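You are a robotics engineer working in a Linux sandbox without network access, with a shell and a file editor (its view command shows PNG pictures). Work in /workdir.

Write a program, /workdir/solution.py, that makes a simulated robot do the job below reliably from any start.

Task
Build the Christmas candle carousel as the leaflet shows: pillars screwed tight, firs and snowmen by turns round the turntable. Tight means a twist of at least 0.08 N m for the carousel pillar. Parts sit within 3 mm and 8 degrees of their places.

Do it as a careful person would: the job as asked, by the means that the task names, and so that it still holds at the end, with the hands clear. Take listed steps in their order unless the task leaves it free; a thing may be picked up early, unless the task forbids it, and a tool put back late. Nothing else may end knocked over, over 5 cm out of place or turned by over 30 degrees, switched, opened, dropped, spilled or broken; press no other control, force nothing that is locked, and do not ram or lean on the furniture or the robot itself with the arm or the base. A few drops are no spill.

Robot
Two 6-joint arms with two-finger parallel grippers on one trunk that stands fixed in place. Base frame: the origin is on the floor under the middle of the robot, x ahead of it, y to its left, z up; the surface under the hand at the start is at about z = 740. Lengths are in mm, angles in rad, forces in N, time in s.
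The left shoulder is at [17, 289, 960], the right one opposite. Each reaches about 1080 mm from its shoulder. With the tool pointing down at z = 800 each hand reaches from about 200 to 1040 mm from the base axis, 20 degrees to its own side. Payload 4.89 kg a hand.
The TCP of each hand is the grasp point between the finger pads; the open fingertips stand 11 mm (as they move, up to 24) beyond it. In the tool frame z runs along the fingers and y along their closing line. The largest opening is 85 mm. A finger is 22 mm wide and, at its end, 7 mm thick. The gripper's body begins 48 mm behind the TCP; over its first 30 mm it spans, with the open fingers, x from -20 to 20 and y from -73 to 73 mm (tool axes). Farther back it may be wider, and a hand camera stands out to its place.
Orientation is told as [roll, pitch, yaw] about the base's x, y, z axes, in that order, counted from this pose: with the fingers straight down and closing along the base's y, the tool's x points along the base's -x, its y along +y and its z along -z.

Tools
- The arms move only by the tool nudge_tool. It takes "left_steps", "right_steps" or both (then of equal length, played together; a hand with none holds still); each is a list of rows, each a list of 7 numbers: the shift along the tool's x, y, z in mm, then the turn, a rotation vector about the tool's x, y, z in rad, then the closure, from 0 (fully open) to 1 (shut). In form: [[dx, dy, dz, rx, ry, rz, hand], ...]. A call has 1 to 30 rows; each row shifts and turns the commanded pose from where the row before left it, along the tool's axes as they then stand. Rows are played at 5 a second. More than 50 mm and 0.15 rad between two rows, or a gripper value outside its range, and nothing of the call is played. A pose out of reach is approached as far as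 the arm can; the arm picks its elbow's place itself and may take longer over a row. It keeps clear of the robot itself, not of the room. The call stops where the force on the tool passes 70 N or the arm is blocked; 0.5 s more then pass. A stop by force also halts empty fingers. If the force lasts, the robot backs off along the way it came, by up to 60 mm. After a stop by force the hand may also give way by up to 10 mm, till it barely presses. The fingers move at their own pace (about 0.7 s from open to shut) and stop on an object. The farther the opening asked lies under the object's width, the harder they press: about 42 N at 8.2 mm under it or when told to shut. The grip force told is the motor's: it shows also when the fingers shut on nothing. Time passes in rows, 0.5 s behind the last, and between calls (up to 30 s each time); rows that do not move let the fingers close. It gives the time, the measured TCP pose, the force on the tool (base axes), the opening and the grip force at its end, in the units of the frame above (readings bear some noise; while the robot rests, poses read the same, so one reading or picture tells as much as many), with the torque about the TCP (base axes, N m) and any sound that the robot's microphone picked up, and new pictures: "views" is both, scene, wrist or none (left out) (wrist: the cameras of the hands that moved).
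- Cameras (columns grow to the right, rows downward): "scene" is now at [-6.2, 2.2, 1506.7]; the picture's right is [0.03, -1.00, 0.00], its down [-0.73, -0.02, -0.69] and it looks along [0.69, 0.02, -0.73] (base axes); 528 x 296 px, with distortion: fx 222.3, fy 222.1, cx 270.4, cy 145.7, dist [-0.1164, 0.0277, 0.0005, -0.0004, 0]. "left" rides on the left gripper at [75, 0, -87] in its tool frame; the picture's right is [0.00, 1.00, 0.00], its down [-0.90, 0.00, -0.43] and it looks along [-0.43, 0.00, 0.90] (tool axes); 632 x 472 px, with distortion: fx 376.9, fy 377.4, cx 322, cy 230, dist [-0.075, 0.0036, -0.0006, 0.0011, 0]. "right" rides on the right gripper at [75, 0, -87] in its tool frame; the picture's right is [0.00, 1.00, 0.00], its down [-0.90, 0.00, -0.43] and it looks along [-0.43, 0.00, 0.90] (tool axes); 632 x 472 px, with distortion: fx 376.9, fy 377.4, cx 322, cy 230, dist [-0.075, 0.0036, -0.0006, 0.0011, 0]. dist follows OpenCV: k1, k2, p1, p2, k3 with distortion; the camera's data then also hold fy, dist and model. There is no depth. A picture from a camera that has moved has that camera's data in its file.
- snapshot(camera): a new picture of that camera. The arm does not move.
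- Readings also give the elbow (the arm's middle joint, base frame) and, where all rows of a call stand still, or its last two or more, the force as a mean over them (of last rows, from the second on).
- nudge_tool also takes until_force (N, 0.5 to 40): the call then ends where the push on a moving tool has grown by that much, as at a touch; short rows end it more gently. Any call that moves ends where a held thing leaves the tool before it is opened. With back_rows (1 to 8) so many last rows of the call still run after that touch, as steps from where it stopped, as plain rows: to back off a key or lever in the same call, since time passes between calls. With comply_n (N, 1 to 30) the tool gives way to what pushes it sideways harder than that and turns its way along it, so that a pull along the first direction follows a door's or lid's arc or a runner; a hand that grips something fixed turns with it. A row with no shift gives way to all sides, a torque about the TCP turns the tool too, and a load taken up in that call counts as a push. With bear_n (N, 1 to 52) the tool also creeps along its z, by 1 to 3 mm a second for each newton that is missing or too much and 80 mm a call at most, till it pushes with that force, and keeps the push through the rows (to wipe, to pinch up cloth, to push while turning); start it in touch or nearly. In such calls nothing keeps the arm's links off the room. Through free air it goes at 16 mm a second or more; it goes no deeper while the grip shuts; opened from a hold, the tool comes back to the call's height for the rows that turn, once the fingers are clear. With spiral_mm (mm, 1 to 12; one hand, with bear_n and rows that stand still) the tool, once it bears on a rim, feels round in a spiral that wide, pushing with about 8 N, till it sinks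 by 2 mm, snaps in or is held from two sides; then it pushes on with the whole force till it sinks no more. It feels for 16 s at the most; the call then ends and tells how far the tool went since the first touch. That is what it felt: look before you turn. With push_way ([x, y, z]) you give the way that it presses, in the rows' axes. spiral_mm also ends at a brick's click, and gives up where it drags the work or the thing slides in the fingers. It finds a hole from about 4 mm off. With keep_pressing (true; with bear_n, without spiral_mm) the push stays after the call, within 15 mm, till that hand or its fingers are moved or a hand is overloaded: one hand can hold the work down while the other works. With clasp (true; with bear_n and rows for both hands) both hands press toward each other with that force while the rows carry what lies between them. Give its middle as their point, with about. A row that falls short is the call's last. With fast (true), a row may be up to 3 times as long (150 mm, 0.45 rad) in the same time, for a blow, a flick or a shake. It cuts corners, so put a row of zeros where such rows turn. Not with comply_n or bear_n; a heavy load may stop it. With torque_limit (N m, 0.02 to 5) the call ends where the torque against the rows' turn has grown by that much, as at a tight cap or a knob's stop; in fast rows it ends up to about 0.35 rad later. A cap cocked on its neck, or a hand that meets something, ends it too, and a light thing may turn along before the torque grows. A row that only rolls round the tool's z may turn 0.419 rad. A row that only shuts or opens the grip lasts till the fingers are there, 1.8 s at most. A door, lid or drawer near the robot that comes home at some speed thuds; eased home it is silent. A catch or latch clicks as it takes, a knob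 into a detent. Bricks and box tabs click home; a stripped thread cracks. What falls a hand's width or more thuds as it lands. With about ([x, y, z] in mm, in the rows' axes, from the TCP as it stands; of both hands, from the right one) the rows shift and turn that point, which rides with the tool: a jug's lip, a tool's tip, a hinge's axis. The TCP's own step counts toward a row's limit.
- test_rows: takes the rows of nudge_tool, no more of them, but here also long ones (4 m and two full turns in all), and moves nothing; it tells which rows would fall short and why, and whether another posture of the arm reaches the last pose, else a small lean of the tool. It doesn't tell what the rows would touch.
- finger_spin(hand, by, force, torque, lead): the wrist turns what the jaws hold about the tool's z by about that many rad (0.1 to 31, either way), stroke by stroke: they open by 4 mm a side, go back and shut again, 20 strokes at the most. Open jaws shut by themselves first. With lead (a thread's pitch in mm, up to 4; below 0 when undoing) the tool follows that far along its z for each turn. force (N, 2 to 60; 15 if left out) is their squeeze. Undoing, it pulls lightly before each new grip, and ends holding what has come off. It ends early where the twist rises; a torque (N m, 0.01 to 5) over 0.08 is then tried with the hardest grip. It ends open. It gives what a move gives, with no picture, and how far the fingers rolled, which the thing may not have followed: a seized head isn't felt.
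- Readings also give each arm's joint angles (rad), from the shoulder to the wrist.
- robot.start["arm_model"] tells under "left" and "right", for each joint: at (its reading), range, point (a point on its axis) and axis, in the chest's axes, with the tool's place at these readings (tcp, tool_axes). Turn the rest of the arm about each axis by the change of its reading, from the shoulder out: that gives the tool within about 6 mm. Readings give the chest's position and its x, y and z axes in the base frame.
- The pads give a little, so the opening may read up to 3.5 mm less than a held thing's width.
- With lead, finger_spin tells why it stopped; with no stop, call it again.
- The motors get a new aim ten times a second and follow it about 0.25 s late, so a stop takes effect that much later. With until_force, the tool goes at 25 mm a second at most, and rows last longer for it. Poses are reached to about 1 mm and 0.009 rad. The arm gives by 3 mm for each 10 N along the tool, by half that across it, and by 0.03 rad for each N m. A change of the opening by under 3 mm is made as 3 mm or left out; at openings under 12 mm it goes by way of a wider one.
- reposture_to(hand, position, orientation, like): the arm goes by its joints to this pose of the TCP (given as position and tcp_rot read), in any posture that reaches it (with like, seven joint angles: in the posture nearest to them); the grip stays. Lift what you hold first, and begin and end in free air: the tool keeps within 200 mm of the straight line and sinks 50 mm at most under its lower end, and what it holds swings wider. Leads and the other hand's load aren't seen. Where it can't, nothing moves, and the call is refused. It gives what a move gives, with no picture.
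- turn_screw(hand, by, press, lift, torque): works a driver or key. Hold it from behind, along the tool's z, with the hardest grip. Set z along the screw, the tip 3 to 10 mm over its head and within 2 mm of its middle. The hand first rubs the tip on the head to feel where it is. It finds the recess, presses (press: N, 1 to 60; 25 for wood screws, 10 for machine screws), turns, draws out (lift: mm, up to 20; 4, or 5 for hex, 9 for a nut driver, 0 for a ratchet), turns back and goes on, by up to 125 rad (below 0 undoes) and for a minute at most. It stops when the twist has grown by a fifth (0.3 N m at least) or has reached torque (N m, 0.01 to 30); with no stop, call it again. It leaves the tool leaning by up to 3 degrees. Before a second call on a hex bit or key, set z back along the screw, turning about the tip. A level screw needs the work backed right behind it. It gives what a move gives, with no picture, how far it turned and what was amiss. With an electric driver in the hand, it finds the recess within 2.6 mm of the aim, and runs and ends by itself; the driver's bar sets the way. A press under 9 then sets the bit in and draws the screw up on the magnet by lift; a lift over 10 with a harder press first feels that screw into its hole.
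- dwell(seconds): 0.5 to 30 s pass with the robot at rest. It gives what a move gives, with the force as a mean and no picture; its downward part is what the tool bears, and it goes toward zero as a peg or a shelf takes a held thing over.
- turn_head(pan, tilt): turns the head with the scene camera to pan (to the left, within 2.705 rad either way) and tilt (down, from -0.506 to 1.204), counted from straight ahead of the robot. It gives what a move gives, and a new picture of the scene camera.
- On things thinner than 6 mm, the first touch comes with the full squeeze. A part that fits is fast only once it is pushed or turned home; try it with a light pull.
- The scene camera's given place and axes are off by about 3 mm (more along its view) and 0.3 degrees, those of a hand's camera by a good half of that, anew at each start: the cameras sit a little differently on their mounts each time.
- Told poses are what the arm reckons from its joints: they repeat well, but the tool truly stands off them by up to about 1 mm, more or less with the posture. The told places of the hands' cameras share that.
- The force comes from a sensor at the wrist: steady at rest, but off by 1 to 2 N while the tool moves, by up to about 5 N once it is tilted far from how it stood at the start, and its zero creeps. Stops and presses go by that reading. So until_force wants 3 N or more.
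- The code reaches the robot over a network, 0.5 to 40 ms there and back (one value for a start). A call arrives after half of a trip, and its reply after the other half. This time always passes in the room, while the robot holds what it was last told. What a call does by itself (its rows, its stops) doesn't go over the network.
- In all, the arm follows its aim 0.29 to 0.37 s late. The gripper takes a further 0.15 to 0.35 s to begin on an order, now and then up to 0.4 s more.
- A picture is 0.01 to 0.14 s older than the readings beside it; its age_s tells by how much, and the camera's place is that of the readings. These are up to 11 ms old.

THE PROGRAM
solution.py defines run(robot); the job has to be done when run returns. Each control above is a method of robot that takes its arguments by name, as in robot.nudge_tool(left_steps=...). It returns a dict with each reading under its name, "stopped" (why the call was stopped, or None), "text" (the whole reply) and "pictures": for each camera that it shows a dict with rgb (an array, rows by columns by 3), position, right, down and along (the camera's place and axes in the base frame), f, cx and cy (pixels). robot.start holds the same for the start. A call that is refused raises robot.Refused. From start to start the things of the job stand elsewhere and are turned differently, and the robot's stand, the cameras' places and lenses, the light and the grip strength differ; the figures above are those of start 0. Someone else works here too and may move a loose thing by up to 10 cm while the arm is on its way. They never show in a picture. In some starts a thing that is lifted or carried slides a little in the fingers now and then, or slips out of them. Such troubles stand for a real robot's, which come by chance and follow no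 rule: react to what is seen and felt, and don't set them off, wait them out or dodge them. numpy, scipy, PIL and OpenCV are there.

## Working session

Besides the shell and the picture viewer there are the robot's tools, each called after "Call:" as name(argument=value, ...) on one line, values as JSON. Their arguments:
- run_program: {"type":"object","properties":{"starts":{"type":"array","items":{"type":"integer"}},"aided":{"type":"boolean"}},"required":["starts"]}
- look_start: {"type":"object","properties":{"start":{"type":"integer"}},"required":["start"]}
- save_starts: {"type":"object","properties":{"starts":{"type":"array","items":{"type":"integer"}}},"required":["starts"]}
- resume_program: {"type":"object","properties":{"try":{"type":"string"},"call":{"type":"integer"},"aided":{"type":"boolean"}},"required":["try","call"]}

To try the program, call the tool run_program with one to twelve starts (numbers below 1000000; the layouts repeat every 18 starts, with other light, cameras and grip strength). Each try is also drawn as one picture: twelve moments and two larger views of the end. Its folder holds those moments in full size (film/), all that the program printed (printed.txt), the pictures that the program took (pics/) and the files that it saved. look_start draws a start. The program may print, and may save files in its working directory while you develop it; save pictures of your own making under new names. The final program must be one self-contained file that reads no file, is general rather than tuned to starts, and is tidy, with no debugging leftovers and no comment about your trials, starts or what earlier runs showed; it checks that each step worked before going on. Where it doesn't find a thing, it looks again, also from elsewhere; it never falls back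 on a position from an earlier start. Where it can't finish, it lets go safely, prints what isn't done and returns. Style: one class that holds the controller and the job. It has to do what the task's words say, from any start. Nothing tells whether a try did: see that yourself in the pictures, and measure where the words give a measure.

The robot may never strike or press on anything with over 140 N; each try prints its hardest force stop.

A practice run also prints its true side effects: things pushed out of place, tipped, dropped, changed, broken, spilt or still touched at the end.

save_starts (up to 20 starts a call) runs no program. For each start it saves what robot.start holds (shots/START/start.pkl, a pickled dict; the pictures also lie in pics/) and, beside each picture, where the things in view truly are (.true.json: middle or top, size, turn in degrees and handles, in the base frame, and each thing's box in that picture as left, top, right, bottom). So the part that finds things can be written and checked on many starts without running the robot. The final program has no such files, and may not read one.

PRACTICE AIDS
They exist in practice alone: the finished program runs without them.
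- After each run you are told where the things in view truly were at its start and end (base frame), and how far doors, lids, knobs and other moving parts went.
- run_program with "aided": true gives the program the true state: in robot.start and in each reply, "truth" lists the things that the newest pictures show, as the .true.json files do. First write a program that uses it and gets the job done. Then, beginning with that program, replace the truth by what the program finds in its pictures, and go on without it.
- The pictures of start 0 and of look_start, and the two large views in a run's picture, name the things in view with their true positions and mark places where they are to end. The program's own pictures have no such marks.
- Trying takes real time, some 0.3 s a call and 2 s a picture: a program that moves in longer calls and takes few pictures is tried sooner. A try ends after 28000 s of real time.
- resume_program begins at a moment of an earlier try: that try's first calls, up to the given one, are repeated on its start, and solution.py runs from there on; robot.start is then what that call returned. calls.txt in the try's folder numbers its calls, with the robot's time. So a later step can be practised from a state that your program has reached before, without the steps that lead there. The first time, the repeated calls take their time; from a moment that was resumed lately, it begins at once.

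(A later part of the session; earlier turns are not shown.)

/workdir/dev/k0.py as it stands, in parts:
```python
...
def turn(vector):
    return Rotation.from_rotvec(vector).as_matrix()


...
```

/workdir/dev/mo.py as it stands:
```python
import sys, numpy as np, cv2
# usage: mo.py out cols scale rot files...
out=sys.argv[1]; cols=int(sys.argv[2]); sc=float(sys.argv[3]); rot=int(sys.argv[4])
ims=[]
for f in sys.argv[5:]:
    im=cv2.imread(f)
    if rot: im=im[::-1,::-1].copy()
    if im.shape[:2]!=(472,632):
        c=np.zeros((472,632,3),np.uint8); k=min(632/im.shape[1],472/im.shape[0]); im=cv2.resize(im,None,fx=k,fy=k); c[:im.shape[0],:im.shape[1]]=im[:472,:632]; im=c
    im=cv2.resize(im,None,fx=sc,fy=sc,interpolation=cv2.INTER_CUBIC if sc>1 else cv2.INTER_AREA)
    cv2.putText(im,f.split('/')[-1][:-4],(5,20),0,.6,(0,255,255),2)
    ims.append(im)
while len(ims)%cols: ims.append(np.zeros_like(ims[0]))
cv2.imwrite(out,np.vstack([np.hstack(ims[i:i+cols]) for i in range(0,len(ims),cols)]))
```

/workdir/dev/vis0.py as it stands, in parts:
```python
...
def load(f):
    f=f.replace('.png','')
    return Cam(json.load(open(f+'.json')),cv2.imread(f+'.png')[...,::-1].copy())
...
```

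Call:
run_program(starts=[18,19,20,21,22,23,26,27,35], aided=true)

```text
start 18: the program ran to its end; ended at 45 s after 33 calls; force stops 0; side effects: none; picture: runs/011_start18/film.png
truly, at the start (base frame, mm): carousel base middle [713.0, -68.0, 755.0], turned -105.0 degrees; finial middle [848.0, 280.0, 754.0], turned -177.0 degrees; finial middle [870.0, -87.0, 754.0], turned 179.0 degrees; carousel turntable middle [820.0, -277.0, 835.0], turned 59.0 degrees; wooden fir middle [658.0, -224.0, 768.0], turned 178.0 degrees; wooden snowman middle [540.0, 68.0, 767.0], turned -154.0 degrees; wooden fir middle [639.0, -362.0, 768.0], turned -145.0 degrees; wooden snowman middle [665.0, -312.0, 767.0], turned -125.0 degrees; carousel bridge middle [560.0, -93.0, 746.0], turned -81.0 degrees; fan wheel middle [647.0, 215.0, 760.0], turned -32.0 degrees; short candle middle [612.0, -253.0, 771.0], turned 57.0 degrees; short candle middle [483.0, -311.0, 771.0], turned -29.0 degrees; short candle middle [545.0, -300.0, 775.0], turned -90.0 degrees; short candle middle [566.0, -406.0, 771.0], turned 83.0 degrees; carousel pillar middle [819.0, 123.0, 814.0], turned -89.0 degrees; carousel pillar middle [867.0, 177.0, 814.0], turned -54.0 degrees
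truly, at the end (base frame, mm): carousel base middle [713.0, -68.0, 755.0], turned -105.0 degrees; finial middle [848.0, 280.0, 754.0], turned -177.0 degrees; finial middle [870.0, -87.0, 754.0], turned 179.0 degrees; carousel turntable middle [820.0, -277.0, 835.0], turned 59.0 degrees; wooden fir middle [658.0, -224.0, 768.0], turned 178.0 degrees; wooden snowman middle [540.0, 68.0, 767.0], turned -154.0 degrees; wooden fir middle [639.0, -362.0, 768.0], turned -145.0 degrees; wooden snowman middle [665.0, -312.0, 767.0], turned -125.0 degrees; carousel bridge middle [560.0, -93.0, 746.0], turned -81.0 degrees; fan wheel middle [647.0, 215.0, 760.0], turned -32.0 degrees; short candle middle [612.0, -253.0, 771.0], turned 57.0 degrees; short candle middle [483.0, -311.0, 771.0], turned -29.0 degrees; short candle middle [545.0, -300.0, 775.0], turned -90.0 degrees; short candle middle [566.0, -406.0, 771.0], turned 83.0 degrees; carousel pillar middle [819.0, 123.0, 814.0], turned -89.0 degrees; carousel pillar middle [867.0, 177.0, 814.0], turned -54.0 degrees

start 19: the program ran to its end; ended at 48 s after 33 calls; force stops 0; side effects: none; picture: runs/011_start19/film.png
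truly, at the start (base frame, mm): carousel base middle [821.0, 32.0, 755.0], turned -94.0 degrees; finial middle [681.0, 85.0, 754.0], turned 57.0 degrees; finial middle [854.0, 223.0, 754.0], turned -147.0 degrees; carousel turntable middle [898.0, -163.0, 835.0], turned -79.0 degrees; wooden fir middle [665.0, -53.0, 768.0], turned -138.0 degrees; wooden snowman middle [676.0, 164.0, 767.0], turned 75.0 degrees; wooden fir middle [846.0, -262.0, 768.0], turned 67.0 degrees; wooden snowman middle [668.0, 11.0, 767.0], turned -134.0 degrees; carousel bridge middle [572.0, 28.0, 746.0], turned -115.0 degrees; fan wheel middle [655.0, 409.0, 760.0], turned -15.0 degrees; short candle middle [745.0, -168.0, 771.0], turned -50.0 degrees; short candle middle [586.0, -142.0, 775.0], turned -101.0 degrees; short candle middle [696.0, -101.0, 771.0], turned -143.0 degrees; short candle middle [595.0, -282.0, 771.0], turned 49.0 degrees; carousel pillar middle [798.0, 177.0, 814.0], turned -73.0 degrees; carousel pillar middle [722.0, 252.0, 814.0], turned -83.0 degrees
truly, at the end (base frame, mm): carousel base middle [821.0, 32.0, 755.0], turned -94.0 degrees; finial middle [681.0, 85.0, 754.0], turned 57.0 degrees; finial middle [854.0, 223.0, 754.0], turned -147.0 degrees; carousel turntable middle [898.0, -163.0, 835.0], turned -79.0 degrees; wooden fir middle [665.0, -53.0, 768.0], turned -138.0 degrees; wooden snowman middle [676.0, 164.0, 767.0], turned 75.0 degrees; wooden fir middle [846.0, -262.0, 768.0], turned 67.0 degrees; wooden snowman middle [668.0, 11.0, 767.0], turned -134.0 degrees; carousel bridge middle [572.0, 28.0, 746.0], turned -115.0 degrees; fan wheel middle [655.0, 409.0, 760.0], turned -15.0 degrees; short candle middle [745.0, -168.0, 771.0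], turned -50.0 degrees; short candle middle [586.0, -142.0, 775.0], turned -101.0 degrees; short candle middle [696.0, -101.0, 771.0], turned -143.0 degrees; short candle middle [595.0, -282.0, 771.0], turned 49.0 degrees; carousel pillar middle [798.0, 177.0, 814.0], turned -73.0 degrees; carousel pillar middle [722.0, 252.0, 814.0], turned -83.0 degrees

start 20: the program ran to its end; ended at 48 s after 33 calls; force stops 0; side effects: none; picture: runs/011_start20/film.png
truly, at the start (base frame, mm): carousel base middle [781.0, 58.0, 755.0], turned -3.0 degrees; finial middle [595.0, -12.0, 754.0], turned -86.0 degrees; finial middle [588.0, 99.0, 754.0], turned -78.0 degrees; carousel turntable middle [753.0, -132.0, 835.0], turned 65.0 degrees; wooden fir middle [636.0, -29.0, 768.0], turned -8.0 degrees; wooden snowman middle [745.0, -231.0, 767.0], turned 26.0 degrees; wooden fir middle [642.0, -274.0, 768.0], turned -156.0 degrees; wooden snowman middle [650.0, -111.0, 767.0], turned 33.0 degrees; carousel bridge middle [517.0, 49.0, 746.0], turned -85.0 degrees; fan wheel middle [620.0, 294.0, 760.0], turned 75.0 degrees; short candle middle [511.0, -92.0, 775.0], turned -94.0 degrees; short candle middle [649.0, -166.0, 771.0], turned 89.0 degrees; short candle middle [650.0, -201.0, 771.0], turned 9.0 degrees; short candle middle [567.0, -263.0, 771.0], turned -154.0 degrees; carousel pillar middle [846.0, 220.0, 814.0], turned -123.0 degrees; carousel pillar middle [765.0, 282.0, 814.0], turned -127.0 degrees
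truly, at the end (base frame, mm): carousel base middle [781.0, 58.0, 755.0], turned -3.0 degrees; finial middle [595.0, -12.0, 754.0], turned -86.0 degrees; finial middle [588.0, 99.0, 754.0], turned -78.0 degrees; carousel turntable middle [753.0, -132.0, 835.0], turned 65.0 degrees; wooden fir middle [636.0, -29.0, 768.0], turned -8.0 degrees; wooden snowman middle [745.0, -231.0, 767.0], turned 26.0 degrees; wooden fir middle [642.0, -274.0, 768.0], turned -156.0 degrees; wooden snowman middle [650.0, -111.0, 767.0], turned 33.0 degrees; carousel bridge middle [517.0, 49.0, 746.0], turned -85.0 degrees; fan wheel middle [620.0, 294.0, 760.0], turned 75.0 degrees; short candle middle [511.0, -92.0, 775.0], turned -94.0 degrees; short candle middle [649.0, -166.0, 771.0], turned 89.0 degrees; short candle middle [650.0, -201.0, 771.0], turned 9.0 degrees; short candle middle [567.0, -263.0, 771.0], turned -154.0 degrees; carousel pillar middle [846.0, 220.0, 814.0], turned -123.0 degrees; carousel pillar middle [765.0, 282.0, 814.0], turned -127.0 degrees

start 21: the program ran to its end; ended at 46 s after 33 calls; force stops 0; side effects: none; picture: runs/011_start21/film.png
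truly, at the start (base frame, mm): carousel base middle [689.0, 115.0, 755.0], turned 7.0 degrees; finial middle [627.0, -112.0, 754.0], turned 165.0 degrees; finial middle [858.0, 247.0, 754.0], turned 145.0 degrees; carousel turntable middle [768.0, -133.0, 835.0], turned -171.0 degrees; wooden fir middle [838.0, 71.0, 768.0], turned -119.0 degrees; wooden snowman middle [804.0, -51.0, 767.0], turned 78.0 degrees; wooden fir middle [659.0, -246.0, 768.0], turned 38.0 degrees; wooden snowman middle [509.0, 51.0, 767.0], turned -163.0 degrees; carousel bridge middle [492.0, -117.0, 746.0], turned 88.0 degrees; fan wheel middle [652.0, 332.0, 760.0], turned -98.0 degrees; short candle middle [608.0, -19.0, 771.0], turned 177.0 degrees; short candle middle [601.0, -60.0, 771.0], turned -121.0 degrees; short candle middle [676.0, -82.0, 771.0], turned 109.0 degrees; short candle middle [619.0, -292.0, 771.0], turned -109.0 degrees; carousel pillar middle [859.0, 178.0, 814.0], turned -84.0 degrees; carousel pillar middle [796.0, 275.0, 814.0], turned -114.0 degrees
truly, at the end (base frame, mm): carousel base middle [689.0, 115.0, 755.0], turned 7.0 degrees; finial middle [627.0, -112.0, 754.0], turned 165.0 degrees; finial middle [858.0, 247.0, 754.0], turned 145.0 degrees; carousel turntable middle [768.0, -133.0, 835.0], turned -171.0 degrees; wooden fir middle [838.0, 71.0, 768.0], turned -119.0 degrees; wooden snowman middle [804.0, -51.0, 767.0], turned 78.0 degrees; wooden fir middle [659.0, -246.0, 768.0], turned 38.0 degrees; wooden snowman middle [509.0, 51.0, 767.0], turned -163.0 degrees; carousel bridge middle [492.0, -117.0, 746.0], turned 88.0 degrees; fan wheel middle [652.0, 332.0, 760.0], turned -98.0 degrees; short candle middle [608.0, -19.0, 771.0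], turned 177.0 degrees; short candle middle [601.0, -60.0, 771.0], turned -121.0 degrees; short candle middle [676.0, -82.0, 771.0], turned 109.0 degrees; short candle middle [619.0, -292.0, 771.0], turned -109.0 degrees; carousel pillar middle [859.0, 178.0, 814.0], turned -84.0 degrees; carousel pillar middle [796.0, 275.0, 814.0], turned -114.0 degrees

start 22: the program ran to its end; ended at 47 s after 33 calls; force stops 0; side effects: none; picture: runs/011_start22/film.png
truly, at the start (base frame, mm): carousel base middle [713.0, 71.0, 755.0], turned -92.0 degrees; finial middle [817.0, 379.0, 754.0], turned 46.0 degrees; finial middle [830.0, 227.0, 754.0], turned -148.0 degrees; carousel turntable middle [835.0, -167.0, 835.0], turned 176.0 degrees; wooden fir middle [802.0, -79.0, 768.0], turned -152.0 degrees; wooden snowman middle [850.0, -48.0, 767.0], turned 59.0 degrees; wooden fir middle [714.0, -327.0, 768.0], turned -7.0 degrees; wooden snowman middle [498.0, -340.0, 767.0], turned -155.0 degrees; carousel bridge middle [532.0, 68.0, 746.0], turned 60.0 degrees; fan wheel middle [643.0, 335.0, 760.0], turned -109.0 degrees; short candle middle [725.0, -126.0, 771.0], turned 86.0 degrees; short candle middle [497.0, -147.0, 771.0], turned 132.0 degrees; short candle middle [609.0, -269.0, 771.0], turned -70.0 degrees; short candle middle [621.0, -359.0, 771.0], turned -128.0 degrees; carousel pillar middle [859.0, 99.0, 814.0], turned -60.0 degrees; carousel pillar middle [842.0, 165.0, 814.0], turned -89.0 degrees
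truly, at the end (base frame, mm): carousel base middle [713.0, 71.0, 755.0], turned -92.0 degrees; finial middle [830.0, 227.0, 754.0], turned -148.0 degrees; carousel turntable middle [835.0, -167.0, 835.0], turned 176.0 degrees; wooden fir middle [802.0, -79.0, 768.0], turned -152.0 degrees; wooden snowman middle [850.0, -48.0, 767.0], turned 59.0 degrees; wooden fir middle [714.0, -327.0, 768.0], turned -7.0 degrees; wooden snowman middle [498.0, -340.0, 767.0], turned -155.0 degrees; carousel bridge middle [532.0, 68.0, 746.0], turned 60.0 degrees; fan wheel middle [643.0, 335.0, 760.0], turned -109.0 degrees; short candle middle [725.0, -126.0, 771.0], turned 86.0 degrees; short candle middle [497.0, -147.0, 771.0], turned 132.0 degrees; short candle middle [609.0, -269.0, 771.0], turned -70.0 degrees; short candle middle [621.0, -359.0, 771.0], turned -128.0 degrees; carousel pillar middle [859.0, 99.0, 814.0], turned -60.0 degrees; carousel pillar middle [842.0, 165.0, 814.0], turned -89.0 degrees

start 23: the program ran to its end; ended at 47 s after 33 calls; force stops 0; side effects: none; picture: runs/011_start23/film.png
truly, at the start (base frame, mm): carousel base middle [792.0, -11.0, 755.0], turned -89.0 degrees; finial middle [801.0, 118.0, 754.0], turned -178.0 degrees; finial middle [949.0, 168.0, 754.0], turned -151.0 degrees; carousel turntable middle [931.0, -189.0, 835.0], turned -130.0 degrees; wooden fir middle [765.0, -133.0, 768.0], turned -89.0 degrees; wooden snowman middle [716.0, -430.0, 767.0], turned -52.0 degrees; wooden fir middle [776.0, -401.0, 768.0], turned 59.0 degrees; wooden snowman middle [865.0, -297.0, 767.0], turned 9.0 degrees; carousel bridge middle [644.0, -17.0, 746.0], turned -78.0 degrees; fan wheel middle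 [770.0, 385.0, 760.0], turned 175.0 degrees; short candle middle [730.0, -291.0, 771.0], turned -150.0 degrees; short candle middle [708.0, -209.0, 771.0], turned -44.0 degrees; short candle middle [590.0, -219.0, 771.0], turned 111.0 degrees; short candle middle [786.0, -314.0, 771.0], turned -83.0 degrees; carousel pillar middle [825.0, 229.0, 814.0], turned -91.0 degrees; carousel pillar middle [878.0, 226.0, 814.0], turned -62.0 degrees
truly, at the end (base frame, mm): carousel base middle [792.0, -11.0, 755.0], turned -89.0 degrees; finial middle [801.0, 118.0, 754.0], turned -178.0 degrees; finial middle [949.0, 168.0, 754.0], turned -151.0 degrees; carousel turntable middle [931.0, -189.0, 835.0], turned -130.0 degrees; wooden fir middle [765.0, -133.0, 768.0], turned -89.0 degrees; wooden snowman middle [716.0, -430.0, 767.0], turned -52.0 degrees; wooden fir middle [776.0, -401.0, 768.0], turned 59.0 degrees; wooden snowman middle [865.0, -297.0, 767.0], turned 9.0 degrees; carousel bridge middle [644.0, -17.0, 746.0], turned -78.0 degrees; fan wheel middle [770.0, 385.0, 760.0], turned 175.0 degrees; short candle middle [730.0, -291.0, 771.0], turned -150.0 degrees; short candle middle [708.0, -209.0, 771.0], turned -44.0 degrees; short candle middle [590.0, -219.0, 771.0], turned 111.0 degrees; short candle middle [786.0, -314.0, 771.0], turned -83.0 degrees; carousel pillar middle [825.0, 229.0, 814.0], turned -91.0 degrees; carousel pillar middle [878.0, 226.0, 814.0], turned -62.0 degrees

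start 26: the program ran to its end; ended at 46 s after 33 calls; force stops 0; side effects: none; picture: runs/011_start26/film.png
truly, at the start (base frame, mm): carousel base middle [881.0, -52.0, 755.0], turned 162.0 degrees; finial middle [698.0, 90.0, 754.0], turned 60.0 degrees; finial middle [593.0, 48.0, 754.0], turned -117.0 degrees; carousel turntable middle [926.0, -241.0, 835.0], turned -87.0 degrees; wooden fir middle [681.0, -151.0, 768.0], turned 92.0 degrees; wooden snowman middle [599.0, -110.0, 767.0], turned 12.0 degrees; wooden fir middle [718.0, -284.0, 768.0], turned -71.0 degrees; wooden snowman middle [931.0, -379.0, 767.0], turned -27.0 degrees; carousel bridge middle [654.0, -57.0, 746.0], turned -1.0 degrees; fan wheel middle [658.0, 228.0, 760.0], turned 90.0 degrees; short candle middle [593.0, -264.0, 771.0], turned -39.0 degrees; short candle middle [659.0, -218.0, 775.0], turned 67.0 degrees; short candle middle [651.0, -298.0, 775.0], turned -96.0 degrees; short candle middle [606.0, -391.0, 771.0], turned 24.0 degrees; carousel pillar middle [792.0, 138.0, 814.0], turned -54.0 degrees; carousel pillar middle [957.0, 181.0, 814.0], turned -84.0 degrees
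truly, at the end (base frame, mm): carousel base middle [881.0, -52.0, 755.0], turned 162.0 degrees; finial middle [698.0, 90.0, 754.0], turned 60.0 degrees; finial middle [593.0, 48.0, 754.0], turned -117.0 degrees; carousel turntable middle [926.0, -241.0, 835.0], turned -87.0 degrees; wooden fir middle [681.0, -151.0, 768.0], turned 92.0 degrees; wooden snowman middle [599.0, -110.0, 767.0], turned 12.0 degrees; wooden fir middle [718.0, -284.0, 768.0], turned -71.0 degrees; wooden snowman middle [931.0, -379.0, 767.0], turned -27.0 degrees; carousel bridge middle [654.0, -57.0, 746.0], turned -1.0 degrees; fan wheel middle [658.0, 228.0, 760.0], turned 90.0 degrees; short candle middle [593.0, -264.0, 771.0], turned -39.0 degrees; short candle middle [659.0, -218.0, 775.0], turned 67.0 degrees; short candle middle [651.0, -298.0, 775.0], turned -96.0 degrees; short candle middle [606.0, -391.0, 771.0], turned 24.0 degrees; carousel pillar middle [792.0, 138.0, 814.0], turned -54.0 degrees; carousel pillar middle [957.0, 181.0, 814.0], turned -84.0 degrees

start 27: the program ran to its end; ended at 47 s after 33 calls; force stops 0; side effects: none; picture: runs/011_start27/film.png
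truly, at the start (base frame, mm): carousel base middle [740.0, 14.0, 755.0], turned -93.0 degrees; finial middle [936.0, 141.0, 754.0], turned -159.0 degrees; finial middle [916.0, -10.0, 754.0], turned -81.0 degrees; carousel turntable middle [895.0, -190.0, 835.0], turned 52.0 degrees; wooden fir middle [869.0, -50.0, 768.0], turned 88.0 degrees; wooden snowman middle [674.0, -207.0, 767.0], turned -131.0 degrees; wooden fir middle [763.0, -230.0, 768.0], turned -96.0 degrees; wooden snowman middle [688.0, -298.0, 767.0], turned 120.0 degrees; carousel bridge middle [587.0, 51.0, 746.0], turned 89.0 degrees; fan wheel middle [623.0, 360.0, 760.0], turned -78.0 degrees; short candle middle [648.0, -140.0, 771.0], turned -146.0 degrees; short candle middle [702.0, -138.0, 771.0], turned -59.0 degrees; short candle middle [545.0, -198.0, 771.0], turned -70.0 degrees; short candle middle [784.0, -151.0, 771.0], turned 6.0 degrees; carousel pillar middle [814.0, 153.0, 814.0], turned -95.0 degrees; carousel pillar middle [747.0, 207.0, 814.0], turned -97.0 degrees
truly, at the end (base frame, mm): carousel base middle [740.0, 14.0, 755.0], turned -93.0 degrees; finial middle [936.0, 141.0, 754.0], turned -159.0 degrees; finial middle [916.0, -10.0, 754.0], turned -81.0 degrees; carousel turntable middle [895.0, -190.0, 835.0], turned 52.0 degrees; wooden fir middle [869.0, -50.0, 768.0], turned 88.0 degrees; wooden snowman middle [674.0, -207.0, 767.0], turned -131.0 degrees; wooden fir middle [763.0, -230.0, 768.0], turned -96.0 degrees; wooden snowman middle [688.0, -298.0, 767.0], turned 120.0 degrees; carousel bridge middle [587.0, 51.0, 746.0], turned 89.0 degrees; fan wheel middle [623.0, 360.0, 760.0], turned -78.0 degrees; short candle middle [648.0, -140.0, 771.0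], turned -146.0 degrees; short candle middle [702.0, -138.0, 771.0], turned -59.0 degrees; short candle middle [545.0, -198.0, 771.0], turned -70.0 degrees; short candle middle [784.0, -151.0, 771.0], turned 6.0 degrees; carousel pillar middle [814.0, 153.0, 814.0], turned -95.0 degrees; carousel pillar middle [747.0, 207.0, 814.0], turned -97.0 degrees

start 35: the program ran to its end; ended at 44 s after 33 calls; force stops 0; side effects: none; picture: runs/011_start35/film.png
truly, at the start (base frame, mm): carousel base middle [870.0, 59.0, 755.0], turned -97.0 degrees; finial middle [1024.0, -43.0, 754.0], turned -127.0 degrees; finial middle [728.0, 125.0, 754.0], turned -36.0 degrees; carousel turntable middle [915.0, -140.0, 835.0], turned -90.0 degrees; wooden fir middle [814.0, -98.0, 768.0], turned 126.0 degrees; wooden snowman middle [797.0, -224.0, 767.0], turned -118.0 degrees; wooden fir middle [890.0, -234.0, 768.0], turned 149.0 degrees; wooden snowman middle [1025.0, -122.0, 767.0], turned 79.0 degrees; carousel bridge middle [648.0, 55.0, 746.0], turned -80.0 degrees; fan wheel middle [749.0, 348.0, 760.0], turned 63.0 degrees; short candle middle [751.0, -70.0, 771.0], turned 51.0 degrees; short candle middle [664.0, -77.0, 771.0], turned 161.0 degrees; short candle middle [794.0, -268.0, 771.0], turned 108.0 degrees; short candle middle [746.0, -237.0, 771.0], turned 19.0 degrees; carousel pillar middle [835.0, 198.0, 814.0], turned -110.0 degrees; carousel pillar middle [962.0, 209.0, 814.0], turned -97.0 degrees
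truly, at the end (base frame, mm): carousel base middle [870.0, 59.0, 755.0], turned -97.0 degrees; finial middle [1024.0, -43.0, 754.0], turned -127.0 degrees; finial middle [728.0, 125.0, 754.0], turned -36.0 degrees; carousel turntable middle [915.0, -140.0, 835.0], turned -90.0 degrees; wooden fir middle [814.0, -98.0, 768.0], turned 126.0 degrees; wooden snowman middle [797.0, -224.0, 767.0], turned -118.0 degrees; wooden fir middle [890.0, -234.0, 768.0], turned 149.0 degrees; wooden snowman middle [1025.0, -122.0, 767.0], turned 79.0 degrees; carousel bridge middle [648.0, 55.0, 746.0], turned -80.0 degrees; fan wheel middle [749.0, 348.0, 760.0], turned 63.0 degrees; short candle middle [751.0, -70.0, 771.0], turned 51.0 degrees; short candle middle [664.0, -77.0, 771.0], turned 161.0 degrees; short candle middle [794.0, -268.0, 771.0], turned 108.0 degrees; short candle middle [746.0, -237.0, 771.0], turned 19.0 degrees; carousel pillar middle [835.0, 198.0, 814.0], turned -110.0 degrees; carousel pillar middle [962.0, 209.0, 814.0], turned -97.0 degrees
```

```bash
ls /workdir/runs
```

```text
002_start0
003_start0
004_start0
005_start0
006_start0
007_start0
008_start0
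009_start0
010_start0
011_start18
011_start19
011_start20
011_start21
011_start22
011_start23
011_start26
011_start27
011_start35
```

```bash
cd /workdir && ls runs/011_start35 runs/011_start35/pics | tr '\n' ' '; python3 dev/mo.py dev/m0.png 4 0.75 1 $(ls runs/011_start35/pics/*.png | grep -v 000_ | grep -v scene)
```

```text
runs/011_start35: calls.txt film film.png log.json pics printed.txt solution.py  runs/011_start35/pics: 000_left.json 000_left.png 000_right.json 000_right.png 000_scene.json 000_scene.png 005_left.json 005_left.png 007_left.json 007_left.png 009_left.json 009_left.png 012_left.json 012_left.png 014_left.json 014_left.png 017_left.json 017_left.png 019_left.json 019_left.png 023_right.json 023_right.png 025_right.json 025_right.png 028_right.json 028_right.png 030_right.json 030_right.png 033_right.json 033_right.png 035_right.json 035_right.png 037_right.json 037_right.png 040_scene.json 040_scene.png 
```

View /workdir/dev/m0.png

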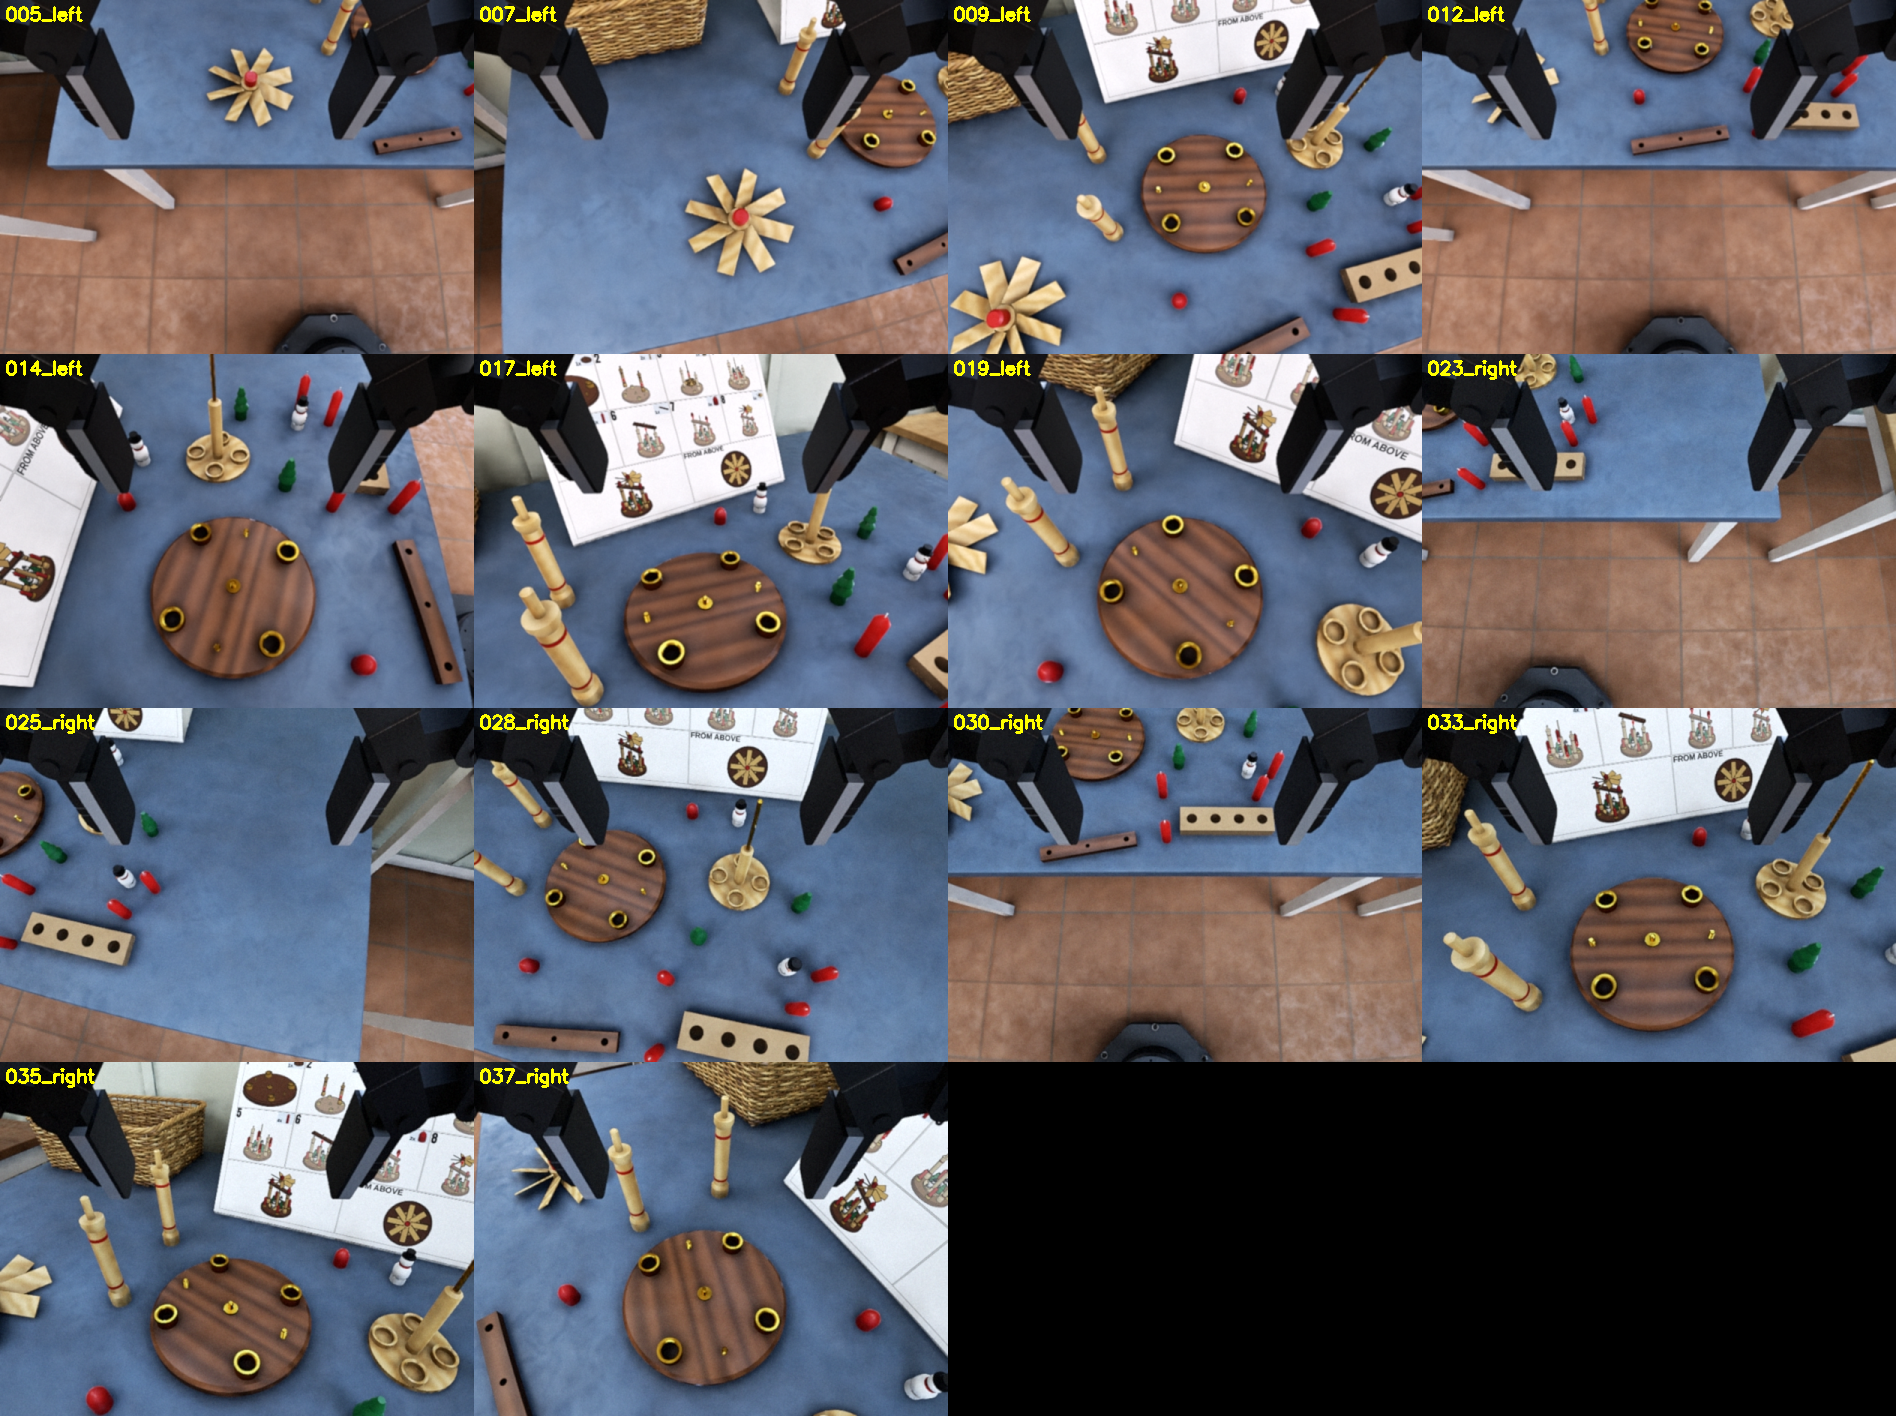

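```bash
cd /workdir && cat > dev/v0.py <<'E'


def project(view, points):
    q = (points - view.p) @ view.R
    depth = np.maximum(q[..., 2], 1e-3)
    x, y = np.clip(q[..., 0] / depth, -1.6, 1.6), np.clip(q[..., 1] / depth, -1.2, 1.2)
    k1, k2, p1, p2, k3 = view.dist
    r = x * x + y * y
    m = 1 + r * (k1 + r * (k2 + r * k3))
    return np.stack([x * m + 2 * p1 * x * y + p2 * (r + 2 * x * x),
                     y * m + p1 * (r + 2 * y * y) + 2 * p2 * x * y], -1) * view.f + view.c


def sample(image, uv):
    flat = uv.reshape(-1, 2).astype(np.float32)
    n = len(flat)
    flat = np.vstack([flat, np.zeros((-n % 256 + 256, 2), np.float32)]).reshape(-1, 256, 2)
    out = cv2.remap(image, flat, None, cv2.INTER_LINEAR)
    return out.reshape(-1, *image.shape[2:])[:n].reshape(*uv.shape[:-1], *image.shape[2:])


def chroma(rgb):
    logs = np.log(cv2.GaussianBlur(rgb, (0, 0), 0.7) + 8)
    return logs[..., 0] - logs[..., 1], logs[..., 2] - logs[..., 1]


def colour_masks(rgb):
    u, v = chroma(rgb)
    light = rgb.mean(-1)
    warm = (u - v > 0.2) & (u > -0.1)
    red = (u > 0.62) & (v > -0.33)
    masks = {'table': (v - u > 0.27) & (v > 0.11) & (light > 22),
             'red': red,
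             'green': (u < -0.3) & (v < 0.04),
             'white': (abs(u) < 0.15) & (v > -0.12) & (v - u < 0.24) & ~warm & (light > 90),
             'brown': warm & ~red & (u + v > -0.06),
             'wood': warm & (u + v < -0.1),
             'brass': warm & (u + v < -0.6)}
    return {name: mask.astype(np.float32) for name, mask in masks.items()}


def make_view(pic, error, gains):
    rgb = pic['rgb'].astype(np.float32)
    u, v = chroma(rgb)
    blue = (v - u > 0.27) & (v > 0.08) & (rgb[..., 2] > 50)
    if blue.sum() > 3000:
        gains = np.array([85, 110, 145], np.float32) / np.median(rgb[blue], axis=0)
    left, _, right = np.linalg.svd(np.array([pic['right'], pic['down'], pic['along']], float).T)
    view = Bag(told_p=np.array(pic['position'], float), told_R=left @ right, dist=np.array(pic['dist'], float),
               f=np.array([pic['f'], pic['fy']]), c=np.array([pic['cx'], pic['cy']]),
               gains=gains, rgb=rgb * gains, masks=colour_masks(rgb * gains))
    return remount(view, error)


def remount(view, error):
    view.p = view.told_p + view.told_R @ error[:3]
    view.R = view.told_R @ turn(error[3:])
    return view
E
cat > dev/off.py <<'E'
import json,glob,cv2,numpy as np
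def pic(f):
    f=f.replace('.png',''); d=json.load(open(f+'.json')); d['rgb']=cv2.imread(f+'.png')[...,::-1].copy(); return d
COL={'table':(90,50,20),'red':(0,0,255),'green':(0,220,0),'white':(255,255,255),'brown':(20,70,140),'wood':(120,200,230),'brass':(0,255,255)}
def classes(v):
    im=np.zeros(v.rgb.shape,np.uint8)
    for k,c in COL.items(): im[v.masks[k]>.5]=c
    return im
def sheet(ims,cols,f,sc=1):
    ims=[cv2.resize(i,None,fx=sc,fy=sc,interpolation=cv2.INTER_AREA if sc<1 else cv2.INTER_CUBIC) for i in ims]
    H=max(i.shape[0] for i in ims); W=max(i.shape[1] for i in ims)
    ims=[np.pad(i,((0,H-i.shape[0]),(0,W-i.shape[1]),(0,0))) for i in ims]
    while len(ims)%cols: ims.append(np.zeros_like(ims[0]))
    cv2.imwrite(f,np.vstack([np.hstack(ims[i:i+cols]) for i in range(0,len(ims),cols)]))
E
cat > /tmp/t.py <<'E'
exec(open('/workdir/dev/k0.py').read()+open('/workdir/dev/v0.py').read()+open('/workdir/dev/off.py').read())
ims=[]
for s in (18,19,20,21,22,23,26,27,35):
    fs=sorted(glob.glob(f'/workdir/runs/011_start{s}/pics/*right.png'))
    v=make_view(pic(fs[3 if s%2 else 6]),np.zeros(6),np.ones(3,np.float32)); ims.append(classes(v)[::-1,::-1]); print(s,v.gains)
for f in ('009_start0/pics/313_right','009_start0/pics/347_right','010_start0/pics/474_left'):
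    v=make_view(pic('/workdir/runs/'+f),np.zeros(6),np.ones(3,np.float32)); ims.append(classes(v)[::-1,::-1])
sheet(ims,3,'/workdir/dev/m0.png',.9)
E
python3 /tmp/t.py
```

```text
18 [1.2142857 1.1956521 1.1417323]
19 [0.9770115 1.0476191 1.0902256]
20 [1.2142857 1.2087913 1.2608696]
21 [1.0759493 1.1111112 1.1417323]
22 [1.1184211 1.1458334 1.1417323]
23 [0.9444444 0.990991  1.0069444]
26 [1.1486486 1.1578947 1.16     ]
27 [1.25      1.2790698 1.3302752]
35 [1.0240964 1.0280374 1.0211267]
```

View /workdir/dev/m0.png

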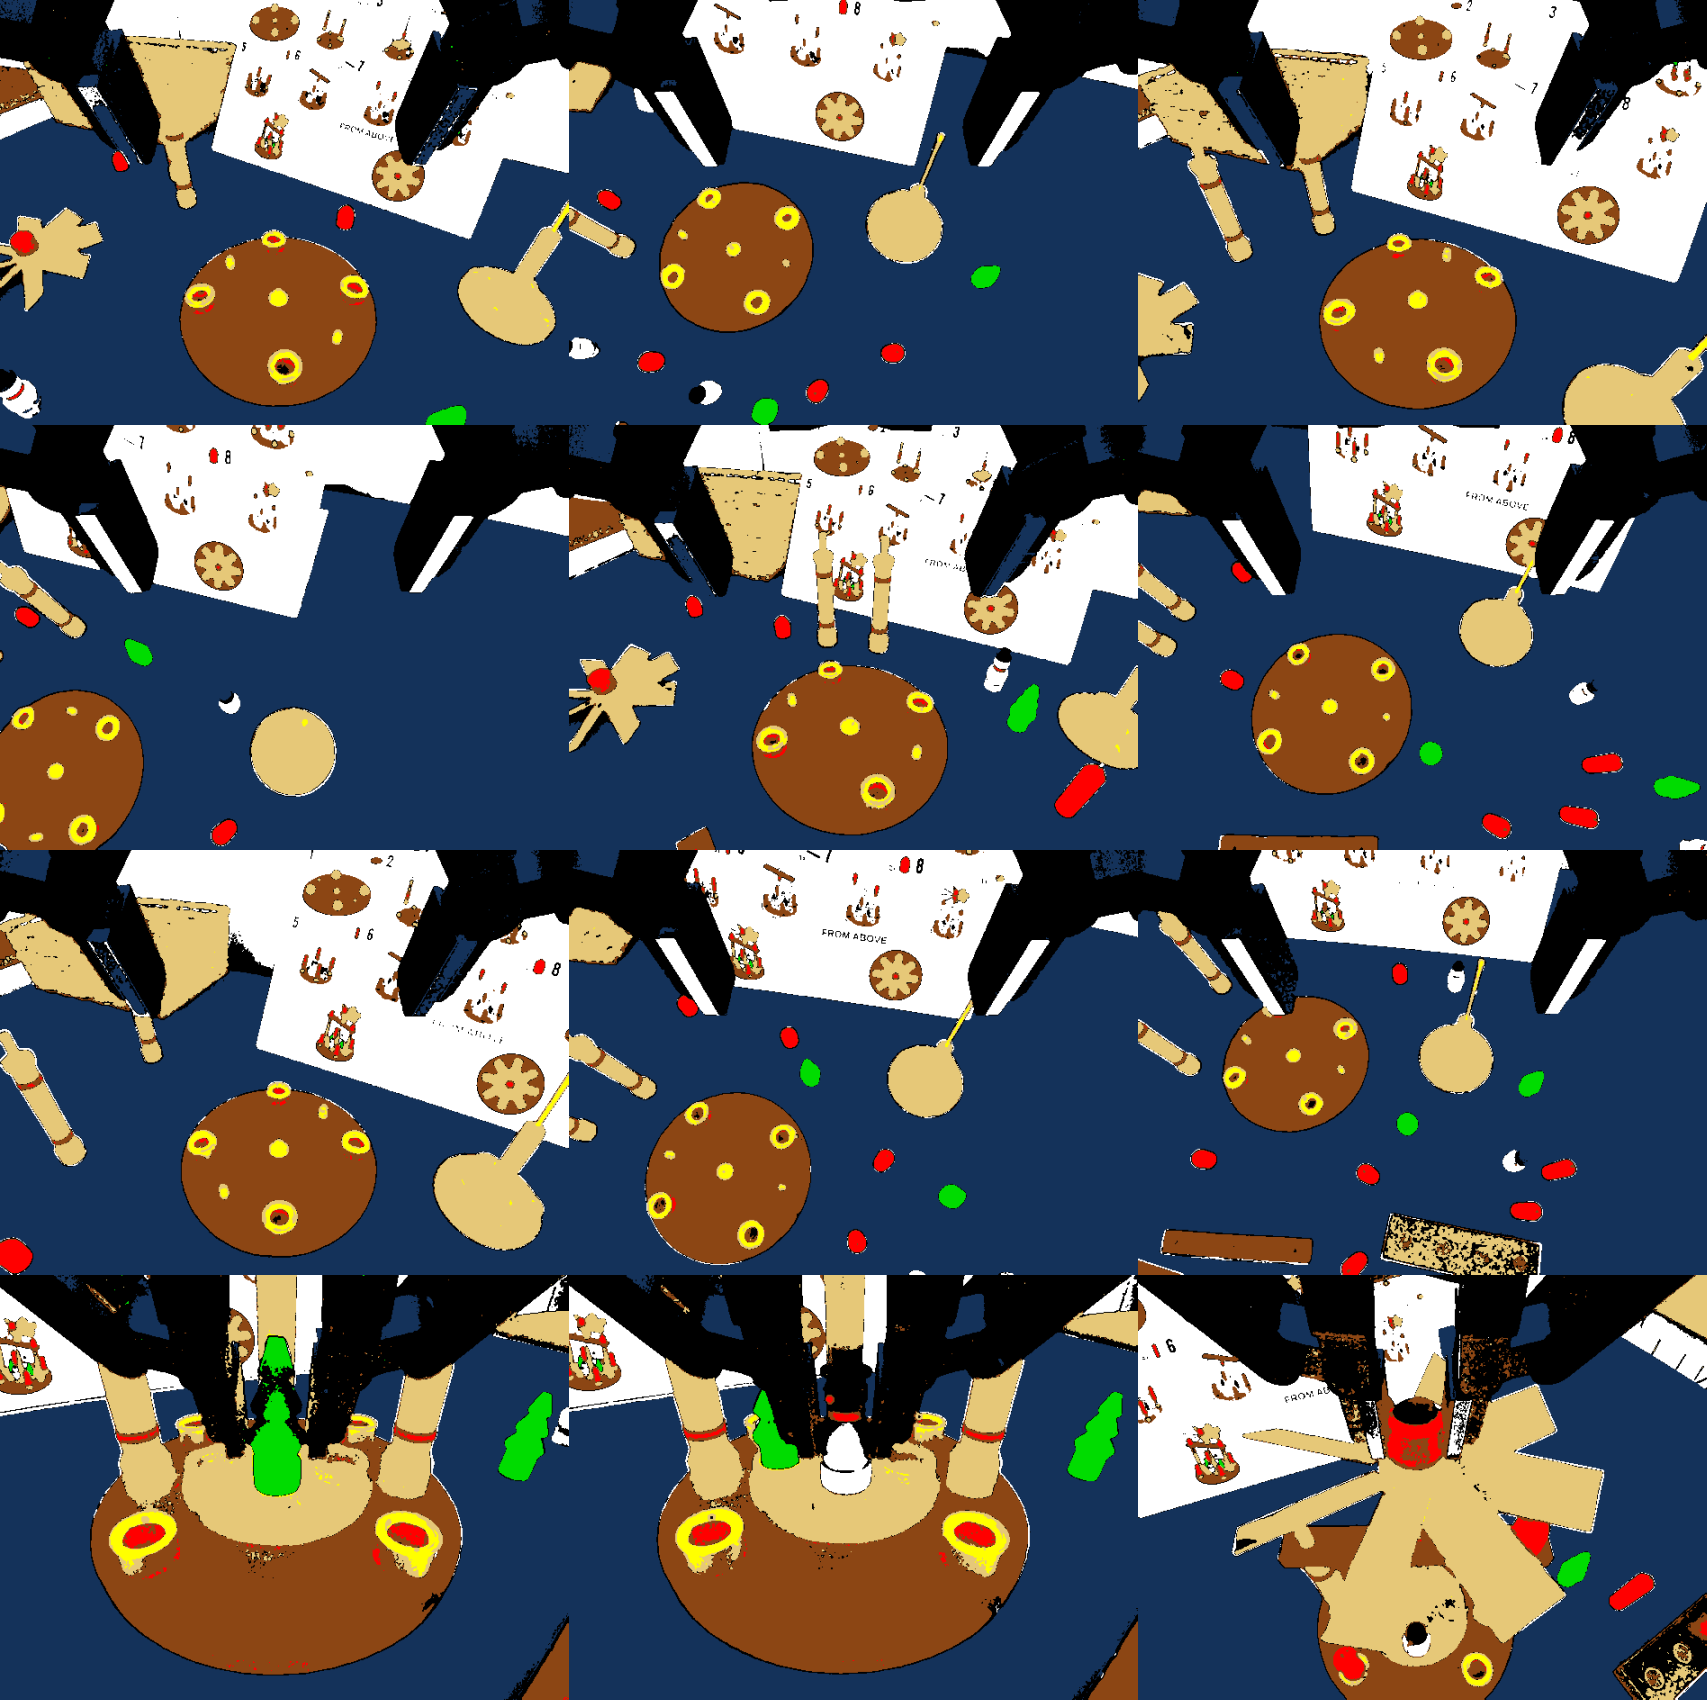

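```bash
cd /workdir && cat > dev/v1.py <<'E'


def hand_boxes(width):
    """Boxes (low and high corner, tool frame) that enclose the gripper at this opening."""
    y = width / 2
    tip = 24 - 57.2 + np.sqrt(57.2 ** 2 - (y - 5.2) ** 2)
    finger = np.array([[[-11, y, tip - 6], [11, y + 8, tip]],
                       [[-11.5, y, tip - 34], [11.5, y + 13.5, tip - 6]],
                       [[-14, y, tip - 56], [14, y + 31, tip - 32]],
                       [[-18, y * 0.6, -52], [18, y * 0.65 + 48, tip - 54]]])
    other = np.sort(finger * [1, -1, 1], axis=1)
    wide = 64 + 0.26 * y
    body = [[[-20, -wide, -100], [20, wide, -49]], [[-53, -17, -120], [-20, 17, -83]],
            [[64, -16, -118], [99, 16, -83]], [[20, -16, -128], [70, 16, -98]]]
    return np.concatenate([finger, other, body])


def corners(boxes):
    pick = np.indices((2, 2, 2)).reshape(3, -1).T
    return boxes[:, pick, np.arange(3)]


def cover(view, shapes, margin):
    """Mask of the pixels behind convex shapes, each given by its points."""
    mask = np.zeros(view.rgb.shape[:2], np.uint8)
    for points in shapes:
        hull = cv2.convexHull(np.round(project(view, points) * 16).astype(np.int32))
        cv2.fillConvexPoly(mask, hull, 1, shift=4)
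    return cv2.dilate(mask, np.ones((2 * margin + 1,) * 2, np.uint8)) if margin else mask


def mask_hand(view, position, axes, width):
    hidden = cover(view, position + corners(hand_boxes(width)[:9]) @ axes.T, 5)
    view.open = (1 - hidden).astype(np.float32)
    for mask in view.masks.values():
        mask *= view.open
    return view
E
cat >> dev/off.py <<'E'
def tool_of(v):
    Rc=np.array([[0,1,0],[-.90,0,-.43],[-.43,0,.90]]).T; u,_,vt=np.linalg.svd(Rc); A=v.told_R@(u@vt).T
    return v.told_p-A@np.array([75.7,-.6,-87.2]),A
def load(f,w=85,e=np.zeros(6)):
    v=make_view(pic(f),e,np.ones(3,np.float32))
    if 'scene' in f: v.open=np.ones(v.rgb.shape[:2],np.float32); return v
    return mask_hand(v,*tool_of(v),w)
E
cat > /tmp/t.py <<'E'
exec(''.join(open('/workdir/dev/%s.py'%n).read() for n in 'k0 v0 v1 off'.split()))
eL=np.array([-.0557,-1.2238,-4.158,-.0008,-.0009,.0037]); eR=np.array([-.5035,-.8049,.8757,-.0001,.001,-.0031])
ims=[]
for f,w in (('002_start0/pics/012_right',85),('002_start0/pics/025_left',85),('009_start0/pics/313_right',23.8),('009_start0/pics/285_right',4.7),('010_start0/pics/400_right',45),('005_start0/pics/035_left',23.8)):
    v=load('/workdir/runs/'+f,w,eL if 'left' in f else eR); im=np.clip(255*(v.rgb/255)**.6,0,255).astype(np.uint8)[...,::-1].copy()
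    cs,_=cv2.findContours((1-v.open).astype(np.uint8),cv2.RETR_LIST,cv2.CHAIN_APPROX_NONE); cv2.drawContours(im,cs,-1,(0,255,0),1); ims.append(im[::-1,::-1][:300])
sheet(ims,3,'/workdir/dev/m0.png',.9)
E
python3 /tmp/t.py
```

```text
(no output)
```

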